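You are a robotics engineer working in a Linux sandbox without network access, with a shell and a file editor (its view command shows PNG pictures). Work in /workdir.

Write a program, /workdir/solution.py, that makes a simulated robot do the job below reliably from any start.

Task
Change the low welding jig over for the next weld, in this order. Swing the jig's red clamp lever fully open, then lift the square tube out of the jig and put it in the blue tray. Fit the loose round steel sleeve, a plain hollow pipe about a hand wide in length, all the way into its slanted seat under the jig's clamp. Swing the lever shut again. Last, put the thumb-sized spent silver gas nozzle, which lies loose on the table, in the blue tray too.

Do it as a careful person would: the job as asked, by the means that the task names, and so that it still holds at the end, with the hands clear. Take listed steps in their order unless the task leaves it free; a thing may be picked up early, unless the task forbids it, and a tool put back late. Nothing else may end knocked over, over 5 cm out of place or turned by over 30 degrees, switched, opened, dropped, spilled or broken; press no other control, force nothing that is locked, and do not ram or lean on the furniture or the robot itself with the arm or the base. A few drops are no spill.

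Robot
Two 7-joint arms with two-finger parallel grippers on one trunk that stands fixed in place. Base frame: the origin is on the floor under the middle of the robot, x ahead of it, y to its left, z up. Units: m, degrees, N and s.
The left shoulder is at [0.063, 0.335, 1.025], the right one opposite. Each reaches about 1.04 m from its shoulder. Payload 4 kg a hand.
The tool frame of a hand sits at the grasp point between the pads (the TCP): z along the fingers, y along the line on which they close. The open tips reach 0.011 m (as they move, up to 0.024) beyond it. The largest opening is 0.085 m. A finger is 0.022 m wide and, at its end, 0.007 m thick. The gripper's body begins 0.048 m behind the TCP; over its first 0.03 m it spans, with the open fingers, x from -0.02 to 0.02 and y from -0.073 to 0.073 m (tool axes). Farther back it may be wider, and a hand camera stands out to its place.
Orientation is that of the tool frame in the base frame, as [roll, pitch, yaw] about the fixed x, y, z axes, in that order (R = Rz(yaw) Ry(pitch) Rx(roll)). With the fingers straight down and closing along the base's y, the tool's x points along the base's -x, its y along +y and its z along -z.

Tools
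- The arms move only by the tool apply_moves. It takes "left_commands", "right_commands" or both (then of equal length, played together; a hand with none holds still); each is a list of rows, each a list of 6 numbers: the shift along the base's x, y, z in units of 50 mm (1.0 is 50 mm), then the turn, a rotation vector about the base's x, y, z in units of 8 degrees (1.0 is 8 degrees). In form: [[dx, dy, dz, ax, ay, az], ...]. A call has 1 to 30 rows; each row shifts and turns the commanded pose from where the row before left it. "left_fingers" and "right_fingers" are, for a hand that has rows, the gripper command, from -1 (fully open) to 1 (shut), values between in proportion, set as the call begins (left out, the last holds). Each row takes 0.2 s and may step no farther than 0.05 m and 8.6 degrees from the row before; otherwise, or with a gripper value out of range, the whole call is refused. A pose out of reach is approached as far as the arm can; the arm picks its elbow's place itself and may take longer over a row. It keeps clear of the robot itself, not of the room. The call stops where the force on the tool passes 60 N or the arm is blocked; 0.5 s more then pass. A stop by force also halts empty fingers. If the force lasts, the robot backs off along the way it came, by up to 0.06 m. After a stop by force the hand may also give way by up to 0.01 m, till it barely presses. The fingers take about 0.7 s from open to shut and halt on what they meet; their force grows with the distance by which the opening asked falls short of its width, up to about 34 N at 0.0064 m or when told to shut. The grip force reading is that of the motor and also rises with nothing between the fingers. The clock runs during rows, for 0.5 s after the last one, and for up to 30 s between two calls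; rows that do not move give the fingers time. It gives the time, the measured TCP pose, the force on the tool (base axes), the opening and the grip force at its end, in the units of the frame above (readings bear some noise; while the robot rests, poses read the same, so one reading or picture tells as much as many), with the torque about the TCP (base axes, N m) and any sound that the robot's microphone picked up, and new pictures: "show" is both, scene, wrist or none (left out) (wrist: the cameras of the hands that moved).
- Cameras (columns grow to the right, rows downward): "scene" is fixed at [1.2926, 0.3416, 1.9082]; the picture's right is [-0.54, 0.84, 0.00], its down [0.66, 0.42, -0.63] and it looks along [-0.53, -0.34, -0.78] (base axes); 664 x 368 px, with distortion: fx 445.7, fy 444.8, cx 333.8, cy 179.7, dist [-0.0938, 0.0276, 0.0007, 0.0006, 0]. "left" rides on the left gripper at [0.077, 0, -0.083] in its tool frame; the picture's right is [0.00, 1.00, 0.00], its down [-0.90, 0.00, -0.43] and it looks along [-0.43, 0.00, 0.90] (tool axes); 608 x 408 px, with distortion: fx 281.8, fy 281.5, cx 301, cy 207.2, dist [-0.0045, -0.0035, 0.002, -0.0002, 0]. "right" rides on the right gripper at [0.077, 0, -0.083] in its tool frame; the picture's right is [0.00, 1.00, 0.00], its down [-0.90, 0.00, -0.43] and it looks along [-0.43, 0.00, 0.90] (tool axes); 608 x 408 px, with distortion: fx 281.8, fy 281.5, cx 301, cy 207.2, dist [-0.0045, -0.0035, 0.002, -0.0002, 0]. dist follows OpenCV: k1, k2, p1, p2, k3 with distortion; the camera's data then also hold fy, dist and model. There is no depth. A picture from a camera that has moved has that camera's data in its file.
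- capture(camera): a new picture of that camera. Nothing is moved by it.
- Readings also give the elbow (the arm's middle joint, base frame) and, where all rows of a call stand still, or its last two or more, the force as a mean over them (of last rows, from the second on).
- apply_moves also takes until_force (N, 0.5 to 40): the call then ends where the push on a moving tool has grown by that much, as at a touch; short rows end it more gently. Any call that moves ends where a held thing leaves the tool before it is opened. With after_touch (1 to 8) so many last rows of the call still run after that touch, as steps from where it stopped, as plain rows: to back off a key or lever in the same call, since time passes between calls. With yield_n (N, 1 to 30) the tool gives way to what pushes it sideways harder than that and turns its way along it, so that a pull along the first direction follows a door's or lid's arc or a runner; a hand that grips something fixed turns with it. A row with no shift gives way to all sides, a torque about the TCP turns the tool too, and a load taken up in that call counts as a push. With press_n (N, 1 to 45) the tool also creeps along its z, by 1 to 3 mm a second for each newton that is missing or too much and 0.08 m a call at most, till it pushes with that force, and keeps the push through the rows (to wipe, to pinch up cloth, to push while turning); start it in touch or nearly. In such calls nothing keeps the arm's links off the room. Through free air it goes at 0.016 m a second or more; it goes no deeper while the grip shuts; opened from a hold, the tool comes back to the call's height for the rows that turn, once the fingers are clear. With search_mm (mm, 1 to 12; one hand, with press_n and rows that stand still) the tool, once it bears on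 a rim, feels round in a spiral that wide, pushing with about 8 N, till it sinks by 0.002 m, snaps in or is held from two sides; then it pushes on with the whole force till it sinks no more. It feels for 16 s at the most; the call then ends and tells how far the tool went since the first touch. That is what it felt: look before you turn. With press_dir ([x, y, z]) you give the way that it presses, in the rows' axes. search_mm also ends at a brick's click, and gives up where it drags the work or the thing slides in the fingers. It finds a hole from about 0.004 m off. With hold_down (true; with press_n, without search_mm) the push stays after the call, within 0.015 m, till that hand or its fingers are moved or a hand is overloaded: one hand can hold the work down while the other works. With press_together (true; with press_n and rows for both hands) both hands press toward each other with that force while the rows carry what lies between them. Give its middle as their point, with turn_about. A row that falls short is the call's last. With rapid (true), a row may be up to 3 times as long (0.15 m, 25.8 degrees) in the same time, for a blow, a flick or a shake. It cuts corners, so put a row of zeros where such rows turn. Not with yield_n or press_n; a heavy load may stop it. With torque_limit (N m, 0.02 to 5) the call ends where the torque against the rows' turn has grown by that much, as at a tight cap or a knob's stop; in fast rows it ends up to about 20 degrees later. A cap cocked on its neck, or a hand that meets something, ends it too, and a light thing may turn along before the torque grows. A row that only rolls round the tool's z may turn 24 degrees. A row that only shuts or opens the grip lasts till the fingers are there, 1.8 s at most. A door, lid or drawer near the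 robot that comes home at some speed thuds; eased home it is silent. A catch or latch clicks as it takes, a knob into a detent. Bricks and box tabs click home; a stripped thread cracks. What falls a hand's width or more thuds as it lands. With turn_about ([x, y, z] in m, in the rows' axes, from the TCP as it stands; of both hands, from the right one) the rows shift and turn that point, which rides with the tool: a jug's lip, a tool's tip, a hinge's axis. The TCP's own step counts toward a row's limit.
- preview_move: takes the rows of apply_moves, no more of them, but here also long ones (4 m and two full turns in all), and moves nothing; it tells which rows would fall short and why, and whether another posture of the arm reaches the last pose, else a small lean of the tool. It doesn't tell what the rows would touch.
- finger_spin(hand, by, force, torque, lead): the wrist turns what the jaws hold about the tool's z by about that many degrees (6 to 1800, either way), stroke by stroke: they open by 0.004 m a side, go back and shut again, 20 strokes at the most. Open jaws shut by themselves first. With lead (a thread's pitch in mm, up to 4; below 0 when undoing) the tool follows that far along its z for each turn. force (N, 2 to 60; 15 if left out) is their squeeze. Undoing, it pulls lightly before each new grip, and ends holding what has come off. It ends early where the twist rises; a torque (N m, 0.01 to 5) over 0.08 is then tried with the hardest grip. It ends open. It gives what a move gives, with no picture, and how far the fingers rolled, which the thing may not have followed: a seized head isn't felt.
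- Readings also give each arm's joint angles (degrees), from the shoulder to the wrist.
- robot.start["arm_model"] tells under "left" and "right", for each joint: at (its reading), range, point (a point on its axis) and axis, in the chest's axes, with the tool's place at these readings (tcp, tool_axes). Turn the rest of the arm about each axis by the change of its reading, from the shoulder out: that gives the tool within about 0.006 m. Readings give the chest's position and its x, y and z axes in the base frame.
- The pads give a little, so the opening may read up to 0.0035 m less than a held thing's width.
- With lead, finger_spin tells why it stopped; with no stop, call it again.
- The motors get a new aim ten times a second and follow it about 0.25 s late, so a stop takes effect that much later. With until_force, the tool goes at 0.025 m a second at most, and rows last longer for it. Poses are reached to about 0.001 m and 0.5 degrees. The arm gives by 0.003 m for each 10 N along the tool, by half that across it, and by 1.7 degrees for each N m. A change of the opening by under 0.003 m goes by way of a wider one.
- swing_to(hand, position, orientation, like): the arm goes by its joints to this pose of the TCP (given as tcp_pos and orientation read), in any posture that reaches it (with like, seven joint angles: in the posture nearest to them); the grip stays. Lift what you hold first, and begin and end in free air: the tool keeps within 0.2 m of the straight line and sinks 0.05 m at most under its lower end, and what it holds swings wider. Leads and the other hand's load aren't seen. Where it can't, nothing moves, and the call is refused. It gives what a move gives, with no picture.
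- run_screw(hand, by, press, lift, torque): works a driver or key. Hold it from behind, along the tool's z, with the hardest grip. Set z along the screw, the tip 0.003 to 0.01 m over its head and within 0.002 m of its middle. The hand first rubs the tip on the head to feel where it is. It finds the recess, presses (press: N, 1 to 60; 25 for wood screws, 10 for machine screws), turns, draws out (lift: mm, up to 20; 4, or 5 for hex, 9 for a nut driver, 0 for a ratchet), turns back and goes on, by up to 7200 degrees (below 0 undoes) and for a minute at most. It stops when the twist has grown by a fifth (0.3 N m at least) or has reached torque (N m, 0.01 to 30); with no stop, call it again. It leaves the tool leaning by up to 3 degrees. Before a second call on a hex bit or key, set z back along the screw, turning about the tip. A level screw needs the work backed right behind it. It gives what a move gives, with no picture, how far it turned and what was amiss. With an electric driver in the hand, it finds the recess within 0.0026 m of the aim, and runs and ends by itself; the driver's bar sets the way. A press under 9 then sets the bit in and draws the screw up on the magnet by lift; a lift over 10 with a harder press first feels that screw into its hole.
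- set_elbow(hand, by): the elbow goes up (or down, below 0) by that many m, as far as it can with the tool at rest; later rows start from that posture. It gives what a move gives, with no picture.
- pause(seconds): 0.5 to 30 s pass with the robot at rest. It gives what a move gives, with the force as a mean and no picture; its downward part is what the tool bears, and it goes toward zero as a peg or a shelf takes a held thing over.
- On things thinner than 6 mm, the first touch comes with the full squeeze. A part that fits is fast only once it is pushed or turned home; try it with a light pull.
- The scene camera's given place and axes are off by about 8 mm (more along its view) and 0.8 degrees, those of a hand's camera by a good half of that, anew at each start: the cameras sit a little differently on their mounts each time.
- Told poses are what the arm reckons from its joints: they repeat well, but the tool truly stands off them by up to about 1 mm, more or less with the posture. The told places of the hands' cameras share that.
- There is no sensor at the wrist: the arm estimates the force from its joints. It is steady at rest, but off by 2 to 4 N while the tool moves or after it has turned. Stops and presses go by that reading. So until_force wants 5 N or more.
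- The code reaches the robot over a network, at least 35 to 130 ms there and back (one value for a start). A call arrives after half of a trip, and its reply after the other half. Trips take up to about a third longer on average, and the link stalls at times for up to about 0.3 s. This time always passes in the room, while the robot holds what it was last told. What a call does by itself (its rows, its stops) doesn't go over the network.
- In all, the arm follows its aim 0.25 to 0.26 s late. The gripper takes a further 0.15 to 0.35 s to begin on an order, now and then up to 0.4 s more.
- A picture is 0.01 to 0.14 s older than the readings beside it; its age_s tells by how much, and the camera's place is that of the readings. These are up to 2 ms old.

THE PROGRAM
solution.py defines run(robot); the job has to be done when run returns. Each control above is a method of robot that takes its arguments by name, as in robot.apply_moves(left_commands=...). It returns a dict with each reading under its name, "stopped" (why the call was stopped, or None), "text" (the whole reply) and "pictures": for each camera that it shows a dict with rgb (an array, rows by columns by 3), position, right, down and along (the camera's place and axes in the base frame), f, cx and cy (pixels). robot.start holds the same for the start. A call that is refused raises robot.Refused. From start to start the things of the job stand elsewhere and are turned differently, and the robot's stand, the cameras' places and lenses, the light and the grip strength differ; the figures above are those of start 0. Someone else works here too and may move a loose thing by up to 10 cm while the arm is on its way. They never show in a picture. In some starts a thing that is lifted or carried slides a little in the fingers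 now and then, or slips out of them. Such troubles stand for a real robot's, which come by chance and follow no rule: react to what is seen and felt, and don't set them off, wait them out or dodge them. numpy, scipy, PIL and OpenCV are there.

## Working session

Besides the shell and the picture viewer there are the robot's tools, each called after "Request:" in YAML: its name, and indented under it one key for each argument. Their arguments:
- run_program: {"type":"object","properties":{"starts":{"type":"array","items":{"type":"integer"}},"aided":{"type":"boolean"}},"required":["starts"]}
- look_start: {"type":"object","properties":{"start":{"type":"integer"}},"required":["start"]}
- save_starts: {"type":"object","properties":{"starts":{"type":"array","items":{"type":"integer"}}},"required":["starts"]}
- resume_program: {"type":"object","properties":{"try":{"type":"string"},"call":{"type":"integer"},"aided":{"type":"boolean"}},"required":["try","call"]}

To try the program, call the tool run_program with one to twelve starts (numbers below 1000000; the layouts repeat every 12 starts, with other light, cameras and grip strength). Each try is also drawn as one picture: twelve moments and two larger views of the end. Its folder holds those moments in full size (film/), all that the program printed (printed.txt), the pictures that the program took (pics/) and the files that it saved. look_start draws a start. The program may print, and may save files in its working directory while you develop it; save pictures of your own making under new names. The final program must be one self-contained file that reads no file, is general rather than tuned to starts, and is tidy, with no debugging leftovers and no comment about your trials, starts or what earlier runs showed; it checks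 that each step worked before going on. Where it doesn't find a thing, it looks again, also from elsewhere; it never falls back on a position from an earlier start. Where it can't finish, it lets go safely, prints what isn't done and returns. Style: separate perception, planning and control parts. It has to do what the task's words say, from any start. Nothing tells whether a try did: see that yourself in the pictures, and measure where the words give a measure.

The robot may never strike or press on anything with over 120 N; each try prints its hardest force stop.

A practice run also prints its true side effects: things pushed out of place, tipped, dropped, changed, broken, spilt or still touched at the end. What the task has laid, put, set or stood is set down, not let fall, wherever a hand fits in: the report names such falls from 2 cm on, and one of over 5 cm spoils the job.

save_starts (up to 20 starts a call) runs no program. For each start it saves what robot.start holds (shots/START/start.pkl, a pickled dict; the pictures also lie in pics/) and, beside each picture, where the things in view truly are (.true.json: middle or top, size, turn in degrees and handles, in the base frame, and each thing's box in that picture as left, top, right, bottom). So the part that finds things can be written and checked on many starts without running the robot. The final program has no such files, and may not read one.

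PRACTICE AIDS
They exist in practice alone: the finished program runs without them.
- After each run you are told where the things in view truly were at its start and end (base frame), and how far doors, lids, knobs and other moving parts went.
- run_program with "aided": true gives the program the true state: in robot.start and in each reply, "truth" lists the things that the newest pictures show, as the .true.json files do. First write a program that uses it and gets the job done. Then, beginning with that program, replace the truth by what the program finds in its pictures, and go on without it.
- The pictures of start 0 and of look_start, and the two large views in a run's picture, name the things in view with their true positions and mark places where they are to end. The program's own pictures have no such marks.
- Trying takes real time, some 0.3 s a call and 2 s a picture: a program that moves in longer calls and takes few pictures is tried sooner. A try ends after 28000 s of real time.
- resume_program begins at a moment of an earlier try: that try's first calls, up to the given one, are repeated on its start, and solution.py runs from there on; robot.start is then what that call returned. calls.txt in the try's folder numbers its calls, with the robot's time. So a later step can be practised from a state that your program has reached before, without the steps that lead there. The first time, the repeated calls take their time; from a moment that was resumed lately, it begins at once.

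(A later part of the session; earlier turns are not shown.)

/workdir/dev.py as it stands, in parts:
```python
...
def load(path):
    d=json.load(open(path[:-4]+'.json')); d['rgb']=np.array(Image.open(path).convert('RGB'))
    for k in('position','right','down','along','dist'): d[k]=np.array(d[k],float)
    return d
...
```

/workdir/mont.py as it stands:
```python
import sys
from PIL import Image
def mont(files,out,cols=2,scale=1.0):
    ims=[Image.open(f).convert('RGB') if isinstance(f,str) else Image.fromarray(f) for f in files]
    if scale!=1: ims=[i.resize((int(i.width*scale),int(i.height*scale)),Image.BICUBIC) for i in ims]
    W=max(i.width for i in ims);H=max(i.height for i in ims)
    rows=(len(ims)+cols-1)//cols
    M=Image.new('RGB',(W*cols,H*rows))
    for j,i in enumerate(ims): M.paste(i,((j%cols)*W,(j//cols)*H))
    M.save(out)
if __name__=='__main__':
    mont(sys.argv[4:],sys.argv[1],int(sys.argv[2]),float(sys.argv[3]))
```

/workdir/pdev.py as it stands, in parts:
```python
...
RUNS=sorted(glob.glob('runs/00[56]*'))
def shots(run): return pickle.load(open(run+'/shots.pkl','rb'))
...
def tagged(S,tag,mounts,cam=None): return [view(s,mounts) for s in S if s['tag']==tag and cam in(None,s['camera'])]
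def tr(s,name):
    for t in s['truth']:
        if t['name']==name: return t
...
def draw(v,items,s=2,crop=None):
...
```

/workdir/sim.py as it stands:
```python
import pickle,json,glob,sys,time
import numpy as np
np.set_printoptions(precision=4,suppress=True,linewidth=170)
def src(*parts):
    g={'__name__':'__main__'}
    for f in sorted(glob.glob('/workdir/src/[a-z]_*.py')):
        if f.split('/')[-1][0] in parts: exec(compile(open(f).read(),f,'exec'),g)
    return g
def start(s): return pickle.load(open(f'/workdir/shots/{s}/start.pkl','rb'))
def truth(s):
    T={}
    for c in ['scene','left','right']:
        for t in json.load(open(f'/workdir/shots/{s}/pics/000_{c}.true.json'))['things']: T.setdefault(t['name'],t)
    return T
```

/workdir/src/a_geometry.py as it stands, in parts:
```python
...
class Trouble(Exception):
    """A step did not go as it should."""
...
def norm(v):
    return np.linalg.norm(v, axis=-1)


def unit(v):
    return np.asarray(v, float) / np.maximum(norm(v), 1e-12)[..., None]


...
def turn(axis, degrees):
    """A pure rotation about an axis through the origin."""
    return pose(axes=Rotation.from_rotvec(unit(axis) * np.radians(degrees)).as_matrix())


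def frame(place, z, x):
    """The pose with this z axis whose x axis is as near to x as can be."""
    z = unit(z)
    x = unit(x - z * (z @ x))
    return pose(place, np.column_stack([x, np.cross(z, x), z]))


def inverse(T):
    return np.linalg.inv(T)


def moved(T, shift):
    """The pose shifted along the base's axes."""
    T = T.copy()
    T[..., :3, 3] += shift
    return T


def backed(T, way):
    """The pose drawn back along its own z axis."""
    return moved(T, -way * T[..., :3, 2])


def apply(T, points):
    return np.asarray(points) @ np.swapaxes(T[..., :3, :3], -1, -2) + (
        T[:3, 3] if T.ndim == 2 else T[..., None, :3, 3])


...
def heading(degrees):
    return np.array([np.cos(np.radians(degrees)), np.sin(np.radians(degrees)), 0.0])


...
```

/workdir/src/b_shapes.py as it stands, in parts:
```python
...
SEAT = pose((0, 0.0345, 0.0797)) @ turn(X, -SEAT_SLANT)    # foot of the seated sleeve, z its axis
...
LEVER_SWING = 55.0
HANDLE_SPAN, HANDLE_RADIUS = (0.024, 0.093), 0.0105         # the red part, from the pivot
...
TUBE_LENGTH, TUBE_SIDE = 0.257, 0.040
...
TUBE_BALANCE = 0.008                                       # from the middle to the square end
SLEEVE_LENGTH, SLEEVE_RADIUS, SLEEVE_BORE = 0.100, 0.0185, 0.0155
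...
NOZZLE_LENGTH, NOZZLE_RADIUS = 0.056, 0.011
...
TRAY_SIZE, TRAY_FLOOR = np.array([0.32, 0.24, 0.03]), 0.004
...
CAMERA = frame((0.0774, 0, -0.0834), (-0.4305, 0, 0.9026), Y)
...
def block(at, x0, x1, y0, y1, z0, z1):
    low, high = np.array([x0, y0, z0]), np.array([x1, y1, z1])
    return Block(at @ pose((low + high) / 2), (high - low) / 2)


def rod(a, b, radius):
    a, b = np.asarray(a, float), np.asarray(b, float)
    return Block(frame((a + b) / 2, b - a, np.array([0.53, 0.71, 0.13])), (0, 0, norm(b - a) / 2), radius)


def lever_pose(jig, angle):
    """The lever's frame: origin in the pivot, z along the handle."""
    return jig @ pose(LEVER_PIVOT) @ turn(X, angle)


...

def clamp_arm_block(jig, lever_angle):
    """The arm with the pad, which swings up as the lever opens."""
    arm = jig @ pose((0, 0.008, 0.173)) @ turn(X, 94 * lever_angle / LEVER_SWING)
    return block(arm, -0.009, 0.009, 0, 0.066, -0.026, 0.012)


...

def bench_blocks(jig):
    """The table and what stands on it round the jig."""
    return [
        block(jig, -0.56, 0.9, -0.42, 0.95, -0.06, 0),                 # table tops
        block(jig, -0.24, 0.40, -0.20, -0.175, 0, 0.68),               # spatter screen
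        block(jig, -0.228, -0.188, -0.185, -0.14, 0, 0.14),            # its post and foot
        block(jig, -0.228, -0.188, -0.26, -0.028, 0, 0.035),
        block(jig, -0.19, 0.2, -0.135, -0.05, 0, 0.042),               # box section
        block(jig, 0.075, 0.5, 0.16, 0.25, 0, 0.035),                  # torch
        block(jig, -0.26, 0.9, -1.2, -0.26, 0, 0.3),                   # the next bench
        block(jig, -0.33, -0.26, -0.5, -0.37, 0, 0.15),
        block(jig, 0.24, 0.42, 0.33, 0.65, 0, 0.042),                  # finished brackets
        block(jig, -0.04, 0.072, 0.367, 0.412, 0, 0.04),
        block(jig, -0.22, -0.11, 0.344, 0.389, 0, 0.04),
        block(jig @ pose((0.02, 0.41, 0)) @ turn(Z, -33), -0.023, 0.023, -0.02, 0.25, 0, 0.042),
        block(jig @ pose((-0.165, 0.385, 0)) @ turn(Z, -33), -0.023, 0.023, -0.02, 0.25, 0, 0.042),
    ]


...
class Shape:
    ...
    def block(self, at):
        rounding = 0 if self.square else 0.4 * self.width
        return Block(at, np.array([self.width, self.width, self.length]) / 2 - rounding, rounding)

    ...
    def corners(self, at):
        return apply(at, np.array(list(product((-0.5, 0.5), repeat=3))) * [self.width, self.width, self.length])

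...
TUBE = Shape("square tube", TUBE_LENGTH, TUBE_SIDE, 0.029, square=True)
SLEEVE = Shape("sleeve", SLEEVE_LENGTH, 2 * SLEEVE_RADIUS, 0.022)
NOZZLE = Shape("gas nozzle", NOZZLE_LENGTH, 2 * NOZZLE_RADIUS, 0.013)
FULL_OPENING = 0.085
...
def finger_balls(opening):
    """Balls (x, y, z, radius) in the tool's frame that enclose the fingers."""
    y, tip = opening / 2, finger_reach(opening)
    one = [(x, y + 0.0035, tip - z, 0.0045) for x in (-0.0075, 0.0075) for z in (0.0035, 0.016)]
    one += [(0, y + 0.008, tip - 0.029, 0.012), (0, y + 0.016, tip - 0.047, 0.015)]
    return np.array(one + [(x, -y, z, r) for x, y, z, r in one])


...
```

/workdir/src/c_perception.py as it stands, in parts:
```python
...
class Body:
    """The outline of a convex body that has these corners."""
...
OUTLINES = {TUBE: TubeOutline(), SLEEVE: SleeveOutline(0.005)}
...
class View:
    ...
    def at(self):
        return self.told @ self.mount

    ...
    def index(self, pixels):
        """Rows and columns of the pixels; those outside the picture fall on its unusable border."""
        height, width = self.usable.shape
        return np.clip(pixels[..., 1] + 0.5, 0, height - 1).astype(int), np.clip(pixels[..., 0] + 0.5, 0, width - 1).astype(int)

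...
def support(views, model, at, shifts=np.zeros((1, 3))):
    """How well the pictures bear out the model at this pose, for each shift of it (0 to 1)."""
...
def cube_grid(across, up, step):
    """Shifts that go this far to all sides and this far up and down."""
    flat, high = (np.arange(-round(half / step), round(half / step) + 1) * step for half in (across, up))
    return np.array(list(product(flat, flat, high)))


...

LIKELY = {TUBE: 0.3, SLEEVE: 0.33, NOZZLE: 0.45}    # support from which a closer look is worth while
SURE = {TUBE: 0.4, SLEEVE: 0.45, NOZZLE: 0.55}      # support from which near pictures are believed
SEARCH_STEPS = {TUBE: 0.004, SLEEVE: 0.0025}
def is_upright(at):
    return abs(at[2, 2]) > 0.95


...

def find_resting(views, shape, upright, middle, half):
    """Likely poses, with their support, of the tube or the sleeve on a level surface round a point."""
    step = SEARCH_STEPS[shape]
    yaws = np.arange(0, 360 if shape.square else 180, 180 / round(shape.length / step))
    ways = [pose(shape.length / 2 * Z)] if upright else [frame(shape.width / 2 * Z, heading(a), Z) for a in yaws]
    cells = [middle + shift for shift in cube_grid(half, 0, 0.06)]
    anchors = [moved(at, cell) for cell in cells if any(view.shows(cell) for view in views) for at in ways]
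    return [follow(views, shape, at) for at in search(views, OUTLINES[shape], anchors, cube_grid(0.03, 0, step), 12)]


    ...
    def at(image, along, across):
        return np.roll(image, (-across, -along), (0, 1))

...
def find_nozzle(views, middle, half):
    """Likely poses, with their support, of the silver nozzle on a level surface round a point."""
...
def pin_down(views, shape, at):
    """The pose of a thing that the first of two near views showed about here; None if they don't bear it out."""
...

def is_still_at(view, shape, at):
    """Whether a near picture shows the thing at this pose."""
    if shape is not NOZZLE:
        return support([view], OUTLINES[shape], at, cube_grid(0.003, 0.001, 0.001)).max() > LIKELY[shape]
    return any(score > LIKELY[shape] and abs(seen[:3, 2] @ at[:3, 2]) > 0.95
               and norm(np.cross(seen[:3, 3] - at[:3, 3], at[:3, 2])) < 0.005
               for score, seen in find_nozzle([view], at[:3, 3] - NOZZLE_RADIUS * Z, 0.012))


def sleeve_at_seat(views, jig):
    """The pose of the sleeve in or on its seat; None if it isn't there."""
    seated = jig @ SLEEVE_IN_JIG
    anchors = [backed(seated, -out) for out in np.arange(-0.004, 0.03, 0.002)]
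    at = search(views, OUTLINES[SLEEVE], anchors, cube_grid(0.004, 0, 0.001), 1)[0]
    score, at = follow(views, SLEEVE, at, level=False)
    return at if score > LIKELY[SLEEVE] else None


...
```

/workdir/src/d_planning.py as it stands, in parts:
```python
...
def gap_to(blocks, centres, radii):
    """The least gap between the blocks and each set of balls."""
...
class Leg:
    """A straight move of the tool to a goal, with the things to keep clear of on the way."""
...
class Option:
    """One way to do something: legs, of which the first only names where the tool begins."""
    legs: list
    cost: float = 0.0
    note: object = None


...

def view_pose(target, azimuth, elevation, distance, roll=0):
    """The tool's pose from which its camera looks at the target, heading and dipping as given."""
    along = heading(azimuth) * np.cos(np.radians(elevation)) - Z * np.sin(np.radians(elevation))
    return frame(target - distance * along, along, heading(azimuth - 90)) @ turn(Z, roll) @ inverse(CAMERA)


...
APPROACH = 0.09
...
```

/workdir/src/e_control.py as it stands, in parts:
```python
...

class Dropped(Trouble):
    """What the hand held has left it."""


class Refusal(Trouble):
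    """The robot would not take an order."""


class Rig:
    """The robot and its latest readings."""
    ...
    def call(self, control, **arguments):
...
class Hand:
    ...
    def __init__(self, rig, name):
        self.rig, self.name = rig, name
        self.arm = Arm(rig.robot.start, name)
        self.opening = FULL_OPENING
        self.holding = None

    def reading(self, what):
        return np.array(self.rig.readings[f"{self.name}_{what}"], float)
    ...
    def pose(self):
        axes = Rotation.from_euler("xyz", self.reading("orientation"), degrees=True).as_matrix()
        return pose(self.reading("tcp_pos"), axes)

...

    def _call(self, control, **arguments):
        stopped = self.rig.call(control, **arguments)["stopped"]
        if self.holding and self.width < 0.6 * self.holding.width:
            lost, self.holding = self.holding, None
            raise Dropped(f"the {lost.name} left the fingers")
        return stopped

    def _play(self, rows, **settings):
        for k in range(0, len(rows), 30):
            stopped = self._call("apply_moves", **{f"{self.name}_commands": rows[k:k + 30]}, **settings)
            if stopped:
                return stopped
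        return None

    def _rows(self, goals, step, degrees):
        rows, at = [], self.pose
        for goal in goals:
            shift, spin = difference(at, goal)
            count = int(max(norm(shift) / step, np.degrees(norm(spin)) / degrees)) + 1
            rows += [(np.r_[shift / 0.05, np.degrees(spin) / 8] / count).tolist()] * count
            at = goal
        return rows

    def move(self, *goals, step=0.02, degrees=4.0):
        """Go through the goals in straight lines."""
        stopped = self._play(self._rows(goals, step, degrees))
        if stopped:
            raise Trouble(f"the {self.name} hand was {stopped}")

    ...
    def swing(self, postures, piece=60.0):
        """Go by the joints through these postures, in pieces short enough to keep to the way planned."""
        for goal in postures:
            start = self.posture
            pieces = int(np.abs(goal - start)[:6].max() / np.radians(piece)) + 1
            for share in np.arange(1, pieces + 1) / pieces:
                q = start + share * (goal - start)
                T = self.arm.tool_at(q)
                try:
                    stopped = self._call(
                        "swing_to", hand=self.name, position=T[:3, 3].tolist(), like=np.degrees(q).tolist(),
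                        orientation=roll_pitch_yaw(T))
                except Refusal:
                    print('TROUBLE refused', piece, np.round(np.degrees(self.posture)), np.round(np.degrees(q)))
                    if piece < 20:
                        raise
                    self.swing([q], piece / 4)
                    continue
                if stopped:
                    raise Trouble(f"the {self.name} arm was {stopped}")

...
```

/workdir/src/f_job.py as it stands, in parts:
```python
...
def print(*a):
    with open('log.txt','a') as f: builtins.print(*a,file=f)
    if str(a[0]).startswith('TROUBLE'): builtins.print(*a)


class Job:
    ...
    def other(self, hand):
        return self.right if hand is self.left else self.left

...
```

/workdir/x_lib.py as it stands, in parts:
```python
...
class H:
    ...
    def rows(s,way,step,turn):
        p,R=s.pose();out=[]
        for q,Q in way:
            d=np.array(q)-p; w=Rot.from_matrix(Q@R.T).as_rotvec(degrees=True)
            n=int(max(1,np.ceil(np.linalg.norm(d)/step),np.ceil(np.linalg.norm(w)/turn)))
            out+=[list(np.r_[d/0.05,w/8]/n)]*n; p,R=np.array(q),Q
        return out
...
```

```bash
cd /workdir && cat > t10.py <<'E'
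from pdev import *
CAL=pickle.load(open('cal.pkl','rb')); ims=[]
for run in [r for r in RUNS if r.endswith(('start1','start13','start2'))]:
    S=shots(run); j,m=CAL[run]
    v=tagged(S,'before gas nozzle',m)[0]; c=np.array(next(tr(s,'spent gas nozzle') for s in S if tr(s,'spent gas nozzle'))['centre'])
    a=pin_down(tagged(S,'nozzle',m),NOZZLE,frame(c+[0.003,0,0.001],X,Z)); print(a[:3,2])
    for h in (0.012,0.02): print([(round(s,2),np.round((b-a)[:3,3]*1000),b[:2,2]) for s,b in find_nozzle([v],a[:3,3]-NOZZLE_RADIUS*Z,h)])
    ims.append(draw(v,[(Body([NOZZLE.corners(np.eye(4))],0.003),a)],2))
mont(ims,'viz/m.png',3,0.5)
E
python t10.py
```

```text
[-0.9511  0.309   0.    ]
[(np.float64(0.34), array([ 1., -1.,  0.]), array([-0.9511,  0.309 ]))]
[(np.float64(0.34), array([ 1., -1.,  0.]), array([-0.9511,  0.309 ])), (np.float64(0.13), array([19., 19.,  0.]), array([-0.9511,  0.309 ]))]
[-0.9511  0.309   0.    ]
[(np.float64(0.83), array([-2., -1.,  0.]), array([-0.9135,  0.4067]))]
[(np.float64(0.83), array([-2., -1.,  0.]), array([-0.9135,  0.4067]))]
[-0.9511  0.309   0.    ]
[(np.float64(0.31), array([-3.,  1.,  0.]), array([-0.866,  0.5  ]))]
[(np.float64(0.31), array([-3.,  1.,  0.]), array([-0.866,  0.5  ])), (np.float64(0.13), array([17., 19.,  0.]), array([-0.9511,  0.309 ]))]
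```

View /workdir/viz/m.png

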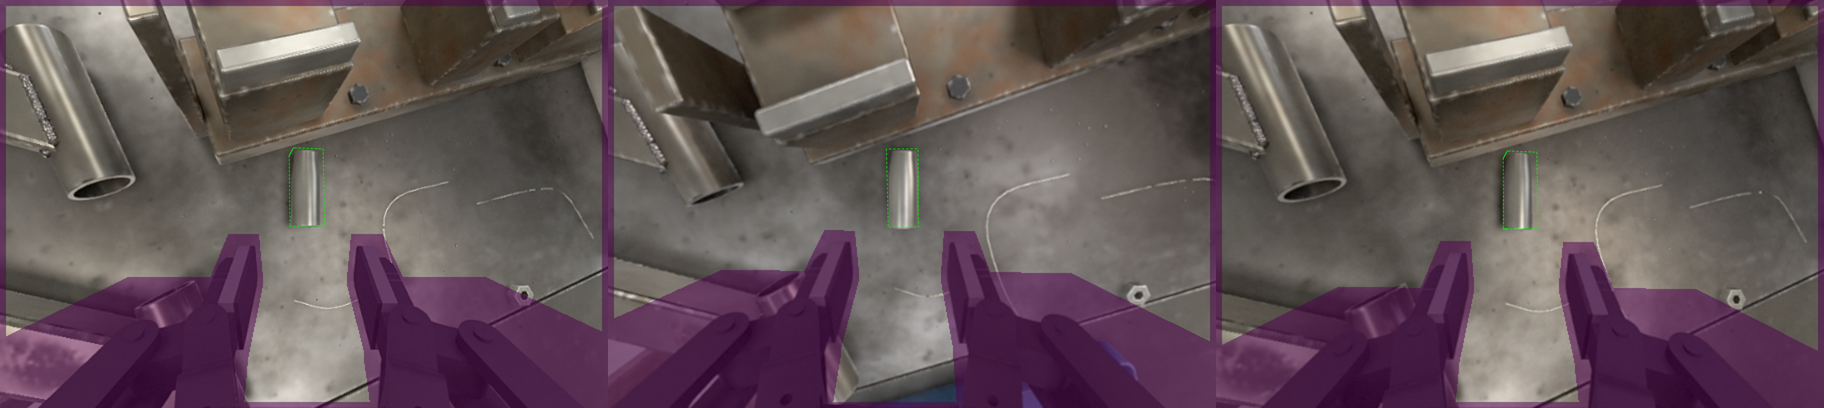

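```bash
cd /workdir && python - <<'E'
def sub(path, old, new, count=1):
    s=open(path).read()
    assert old in s, (path, old)
    open(path,'w').write(s.replace(old,new,count))
p='src/c_perception.py'
s=open(p).read()
a=s.index('def is_still_at'); b=s.index('def sleeve_at_seat')
s=s[:a]+'''def is_still_at(view, shape, at):
    """Whether a near picture shows the thing at this pose."""
    if shape is NOZZLE:
        return any(score > 0.2 and abs(seen[:3, 2] @ at[:3, 2]) > 0.94
                   and norm(np.cross(seen[:3, 3] - at[:3, 3], at[:3, 2])) < 0.005
                   for score, seen in find_nozzle([view], at[:3, 3] - NOZZLE_RADIUS * Z, 0.012))
    shifts = cube_grid(0.015, 0.001, 0.001)
    scores = support([view], OUTLINES[shape], at, shifts)
    return scores[norm(shifts) < 0.0045].max() > max(LIKELY[shape], 0.88 * scores.max())


'''+s[b:]
open(p,'w').write(s)
sub(p,'NOZZLE: 0.45}','NOZZLE: 0.25}')
sub(p,'NOZZLE: 0.55}','NOZZLE: 0.42}')
sub(p,'''def find_resting(views, shape, upright, middle, half):
    """Likely poses, with their support, of the tube or the sleeve on a level surface round a point."""
    step = SEARCH_STEPS[shape]
    yaws = np.arange(0, 360 if shape.square else 180, 180 / round(shape.length / step))
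''','''def find_resting(views, shape, upright, middle, half):
    """Likely poses, with their support, of the tube or the sleeve on a level surface round a point.

    The tube's square end is taken to point to the left rather than to the right, as it does in the jig.
    """
    step = SEARCH_STEPS[shape]
    yaws = np.arange(0, 180, 180 / round(shape.length / step))
''')

# ---------------- planning
p='src/d_planning.py'
s=open(p).read()
a=s.index('def view_pose')
s=s[:a]+'''APPROACH = 0.11      # from how far the fingers come up to a thing
CARRY_HEIGHT = 0.07  # of a thing over its place in the tray
LEVER_OPENING, LEVER_GRIP, LEVER_OVERTRAVEL = 0.05, 0.019, 1.0
SEAT_OPENING = 0.052


def view_pose(target, azimuth, elevation, way, roll=0):
    """The tool's pose from which its camera looks at the target, heading and dipping as given."""
    along = heading(azimuth) * np.cos(np.radians(elevation)) - Z * np.sin(np.radians(elevation))
    return frame(target - way * along, along, heading(azimuth - 90)) @ turn(Z, roll) @ inverse(CAMERA)


def view_options(target, azimuth, elevation, way, roll, blocks):
    """Ways to look at the target from about the side, height and distance wished for."""
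    options = []
    for swing, dip, back in product((0, -15, 15, -35, 35, -60, 60), (0, -12, 12, -25, 25), (0, 0.06, 0.14)):
        T = view_pose(target, azimuth + swing, elevation + dip, way + back, roll)
        sight = target + np.linspace(0.35, 1, 20)[:, None] * ((T @ CAMERA)[:3, 3] - target)
        if gap_to(blocks, sight[None], 0.0)[0] > 0.02:
            options.append(Option([Leg(T, FULL_OPENING, blocks)], abs(swing) / 25 + abs(dip) / 20 + back * 10))
    return options


def lookout_options(side, aside, inward, blocks):
    """Ways to hold a hand high beside the trunk, clear of the work and looking at it."""
    options = []
    for x, y, z, swing, dip in product((0.28, 0.33), (-0.06, 0, 0.08), (0, -0.07), (-15, 0, 15), (0, 10, 20)):
        T = view_pose(np.array([x, side * (aside + y), 1.32 + z]), -side * (inward + swing), 60 + dip, 0)
        options.append(Option([Leg(T, FULL_OPENING, blocks)], 5 * (abs(y) + abs(z)) + (abs(swing) + dip) / 20))
    return options


def grip_pose(along, lean, spin, depth=0.0):
    """A grip in a thing's frame, at a point on its axis.

    The fingers close across the axis. With no lean they point square at it, else they lean
    toward the thing's -z end; the camera is toward its +z end. spin turns the grip about the axis.
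    """
    return pose(along * Z) @ turn(Z, spin) @ turn(Y, lean) @ frame(depth * X, X, Z)


def lever_options(jig, start, end, blocks):
    """Ways to take the handle from the front and swing it from one angle to the other."""
    angles = np.linspace(start, end + np.copysign(LEVER_OVERTRAVEL, end - LEVER_SWING / 2), 9)
    before, after = (blocks + lever_blocks(jig, a) for a in (start, end))
    options = []
    for lean, camera_below, side in product((0, -15, 15, 30), (0, 180), (0, 180)):
        grip = grip_pose(0.066, lean, side, -0.004) @ turn(Z, camera_below)
        arc = [lever_pose(jig, a) @ grip for a in angles]
        legs = [Leg(backed(arc[0], 0.08), LEVER_OPENING, before), Leg(arc[0], LEVER_OPENING, before)]
        legs += [Leg(T, LEVER_GRIP, blocks) for T in arc[1:]]
        legs += [Leg(backed(arc[-1], 0.08), LEVER_OPENING, after)]
        options.append(Option(legs, abs(lean) / 30 + camera_below / 180))
    return options


def round_grips(shape, at, along, leans):
    """Grips (pose, cost) on a round thing that stands or lies at this pose; the finger tips stay off the table."""
    standing = abs(at[2, 2]) > 0.5
    balls = finger_balls(shape.width)
    for flip in (0, 180):
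        end = at @ turn(X, flip)
        if standing and end[2, 2] < 0:
            continue
        from_above = np.degrees(np.arctan2(-end[2, 1], -end[2, 0]))
        spins = [(s, 0) for s in range(0, 360, 15)] if standing else [
            (from_above + s, abs(s) / 10) for s in (0, -10, 10, -20, 20, -30, 30)]
        for (spin, cost), (lean, lean_cost) in product(spins, leans.items()):
            grip = turn(X, flip) @ grip_pose(along, lean, spin)
            if not standing:
                lowest = (apply(at @ grip, balls[:, :3])[:, 2] - balls[:, 3]).min()
                too_low = at[2, 3] - shape.width / 2 + 0.002 - lowest
                grip = backed(grip, max(0.0, too_low) / max(-(at @ grip)[2, 2], 0.3))
            yield grip, cost + lean_cost


def pick_legs(shape, at, grip, opening, lift, shift, blocks):
    """Come up to the thing, close on it, lift it and carry it a little way."""
    T, with_thing = at @ grip, blocks + [shape.block(at)]
    return [Leg(backed(T, APPROACH), opening, with_thing), Leg(T, opening, with_thing),
            Leg(moved(T, lift * Z), shape.width, blocks),
            Leg(moved(T, lift * Z + shift), shape.width, blocks, (shape, inverse(grip)))]


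def tray_legs(shape, place, grip, blocks):
    """Carry the thing over its place in the tray, lower it and leave."""
    T = place @ grip
    return [Leg(moved(T, CARRY_HEIGHT * Z), shape.width, blocks, (shape, inverse(grip))),
            Leg(moved(T, 0.012 * Z), shape.width, blocks),
            Leg(moved(backed(T, 0.03), 0.07 * Z), shape.width + 0.02, blocks)]


def has_room(shape, place, blocks):
    balls = shape.balls()
    return gap_to(blocks, apply(moved(place, 0.02 * Z), balls[:, :3])[None], balls[:, 3])[0] > 0.006


def tube_options(at, jig, tray, blocks):
    """Ways to take the tube at its point of balance and lay it in the tray."""
    lift = max(0.045, tray[2, 3] + TUBE_SIDE / 2 + CARRY_HEIGHT - at[2, 3])
    along = 0 if tray[:3, 0] @ at[:3, 2] > 0 else 180
    options = []
    for lean, spin, flip, aside, back in product((0, -20, 20), (0, 90, 180, 270), (0, 180), (-0.05, 0.05), (0, 0.1)):
        grip = pose(TUBE_BALANCE * Z) @ turn(X, flip) @ grip_pose(0, lean, spin, -0.007 - abs(lean) / 8000)
        place = tray @ frame((0, aside, TRAY_FLOOR + TUBE_SIDE / 2), heading(along), Z)
        place = min((place @ turn(Z, roll) for roll in (0, 90, 180, 270)), key=lambda P: (P @ grip)[2, 2])
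        if has_room(TUBE, place, blocks):
            legs = pick_legs(TUBE, at, grip, 0.066, lift, -back * jig[:3, 0], blocks)
            options.append(Option(legs + tray_legs(TUBE, place, grip, blocks), abs(lean) / 20, place))
    return options


def nozzle_options(at, jig, tray, blocks):
    """Ways to take the nozzle and lay it in the tray."""
    places = [(pose(apply(tray, (along, aside, TRAY_FLOOR + NOZZLE_RADIUS))) @ turn(Z, swing) @ pose(axes=at[:3, :3]),
               abs(along) * 3 + abs(swing) / 150)
              for along, aside, swing in product((0, -0.07, 0.07), (-0.045, 0.045), (0, -45, 45))]
    places = [(place, cost) for place, cost in places if has_room(NOZZLE, place, blocks)]
    grips = round_grips(NOZZLE, at, 0, {0: 0, -15: 0.1, -30: 0.4, 15: 0.3, 30: 0.7, -40: 1.0})
    return [Option(pick_legs(NOZZLE, at, grip, 0.045, 0.065, 0 * jig[:3, 0], blocks)
                   + tray_legs(NOZZLE, place, grip, blocks), cost + place_cost, place)
            for (grip, cost), (place, place_cost) in product(grips, places)]


def seating_pose(seat, held):
    """The tool's pose when the sleeve, held thus in the tool's frame, is in this seat."""
    return seat @ pose(SLEEVE_LENGTH / 2 * Z) @ inverse(frame(held[:3, 3], held[:3, 2], Z))


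def sleeve_options(at, jig, blocks):
    """Ways to take the sleeve near one end, carry it round to the jig's front and set it in its seat."""
    options = []
    grips = round_grips(SLEEVE, at, 0.026, {30: 0, 45: 0.5, 15: 0.7, 0: 1.5})
    for (grip, cost), spin, back in product(grips, (0, -15, 15), (0, 0.07)):
        held = inverse(grip) if inverse(grip)[0, 2] > 0 else inverse(grip) @ turn(X, 180)
        seat = jig @ SEAT @ turn(Z, spin)
        T = seating_pose(seat, held)
        over, load = moved(T, 0.055 * seat[:3, 2]), (SLEEVE, held)
        shift = -back * unit((at @ grip)[:3, 2] * [1, 1, 0]) if is_upright(at) else back * Z
        legs = pick_legs(SLEEVE, at, grip, 0.07, 0.05, shift, blocks) + [
            Leg(moved(over, -0.12 * jig[:3, 0]), SLEEVE.width, blocks, load), Leg(over, SLEEVE.width, blocks, load),
            Leg(T, SLEEVE.width, blocks), Leg(backed(T, 0.08), SEAT_OPENING, blocks)]
        options.append(Option(legs, cost + abs(spin) / 30 + back, seat))
    return options
'''
s=s.replace('    note: object = None\n','    place: np.ndarray = None    # where the thing that is carried goes\n')
open(p,'w').write(s)

p='src/b_shapes.py'
s=open(p).read()
a=s.index('def clamp_arm_block'); b=s.index('def bench_blocks')
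s=s[:a]+'''def lever_blocks(jig, angle):
    """The handle, and the arm with the pad, which swings up as the lever opens."""
    arm = jig @ pose((0, 0.008, 0.173)) @ turn(X, 94 * angle / LEVER_SWING)
    return [rod(*apply(lever_pose(jig, angle), [(0, 0, 0.02), (0, 0, 0.085)]), HANDLE_RADIUS + 0.001),
            block(arm, -0.009, 0.009, 0, 0.066, -0.026, 0.012)]


'''+s[b:]
open(p,'w').write(s)

# ---------------- control
p='src/e_control.py'
sub(p,"                    print('TROUBLE refused', piece, np.round(np.degrees(self.posture)), np.round(np.degrees(q)))\n",'')
sub(p,'''class Dropped(Trouble):
    """What the hand held has left it."""


''','')
sub(p,'''        self.holding = None

    def reading''','''        self.holding = None    # the shape between the fingers
        self.trail = []        # poses passed with it, from where it was taken
        self.at_work = False   # whether the hand has left the free air in which its last swing ended

    def reading''')
s=open(p).read()
a=s.index('    def _call'); b=s.index('    def _rows')
s=s[:a]+'''    def _call(self, control, **arguments):
        stopped = self.rig.call(control, **arguments)["stopped"]
        if self.holding and self.width < 0.6 * self.holding.width:
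            lost, self.holding = self.holding, None
            raise Dropped(lost, self.pose[:3, 3])
        return stopped

    def _play(self, rows, **settings):
        for k in range(0, len(rows), 30):
            stopped = self._call("apply_moves", **{f"{self.name}_commands": rows[k:k + 30]}, **settings)
            if stopped:
                return stopped
        return None

'''+s[b:]
s=s.replace('''class Refusal(Trouble):''','''class Dropped(Trouble):
    """What the hand held has left it."""

    def __init__(self, shape, place):
        super().__init__(f"the {shape.name} left the fingers")
        self.shape, self.place = shape, place


class Refusal(Trouble):''')
a=s.index('    def move(')
s=s[:a]+'''    def move(self, *goals, step=0.02):
        """Go through the goals in straight lines."""
        for goal in goals:
            self.trail.append(self.pose)
        stopped = self._play(self._rows(goals, step, 4.0))
        if stopped:
            self._call("pause", seconds=0.5)
            raise Trouble(f"the {self.name} hand was {stopped}")
'''
open(p,'w').write(s)
E
cat src/e_control.py | sed -n 30,200p
```

```text
        if "left_tcp_pos" in reply:
            self.readings = reply
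        return reply

    def picture(self, camera):
        return self.call("capture", camera=camera)["pictures"][camera]


class Hand:
    """Moves one arm and its gripper."""

    def __init__(self, rig, name):
        self.rig, self.name = rig, name
        self.arm = Arm(rig.robot.start, name)
        self.opening = FULL_OPENING
        self.holding = None    # the shape between the fingers
        self.trail = []        # poses passed with it, from where it was taken
        self.at_work = False   # whether the hand has left the free air in which its last swing ended

    def reading(self, what):
        return np.array(self.rig.readings[f"{self.name}_{what}"], float)

    @property
    def pose(self):
        axes = Rotation.from_euler("xyz", self.reading("orientation"), degrees=True).as_matrix()
        return pose(self.reading("tcp_pos"), axes)

    @property
    def posture(self):
        return np.radians(self.reading("joint angles"))

    @property
    def width(self):
        return float(self.reading("gripper_width"))

    def _call(self, control, **arguments):
        stopped = self.rig.call(control, **arguments)["stopped"]
        if self.holding and self.width < 0.6 * self.holding.width:
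            lost, self.holding = self.holding, None
            raise Dropped(lost, self.pose[:3, 3])
        return stopped

    def _play(self, rows, **settings):
        for k in range(0, len(rows), 30):
            stopped = self._call("apply_moves", **{f"{self.name}_commands": rows[k:k + 30]}, **settings)
            if stopped:
                return stopped
        return None

    def _rows(self, goals, step, degrees):
        rows, at = [], self.pose
        for goal in goals:
            shift, spin = difference(at, goal)
            count = int(max(norm(shift) / step, np.degrees(norm(spin)) / degrees)) + 1
            rows += [(np.r_[shift / 0.05, np.degrees(spin) / 8] / count).tolist()] * count
            at = goal
        return rows

    def move(self, *goals, step=0.02):
        """Go through the goals in straight lines."""
        for goal in goals:
            self.trail.append(self.pose)
        stopped = self._play(self._rows(goals, step, 4.0))
        if stopped:
            self._call("pause", seconds=0.5)
            raise Trouble(f"the {self.name} hand was {stopped}")
```

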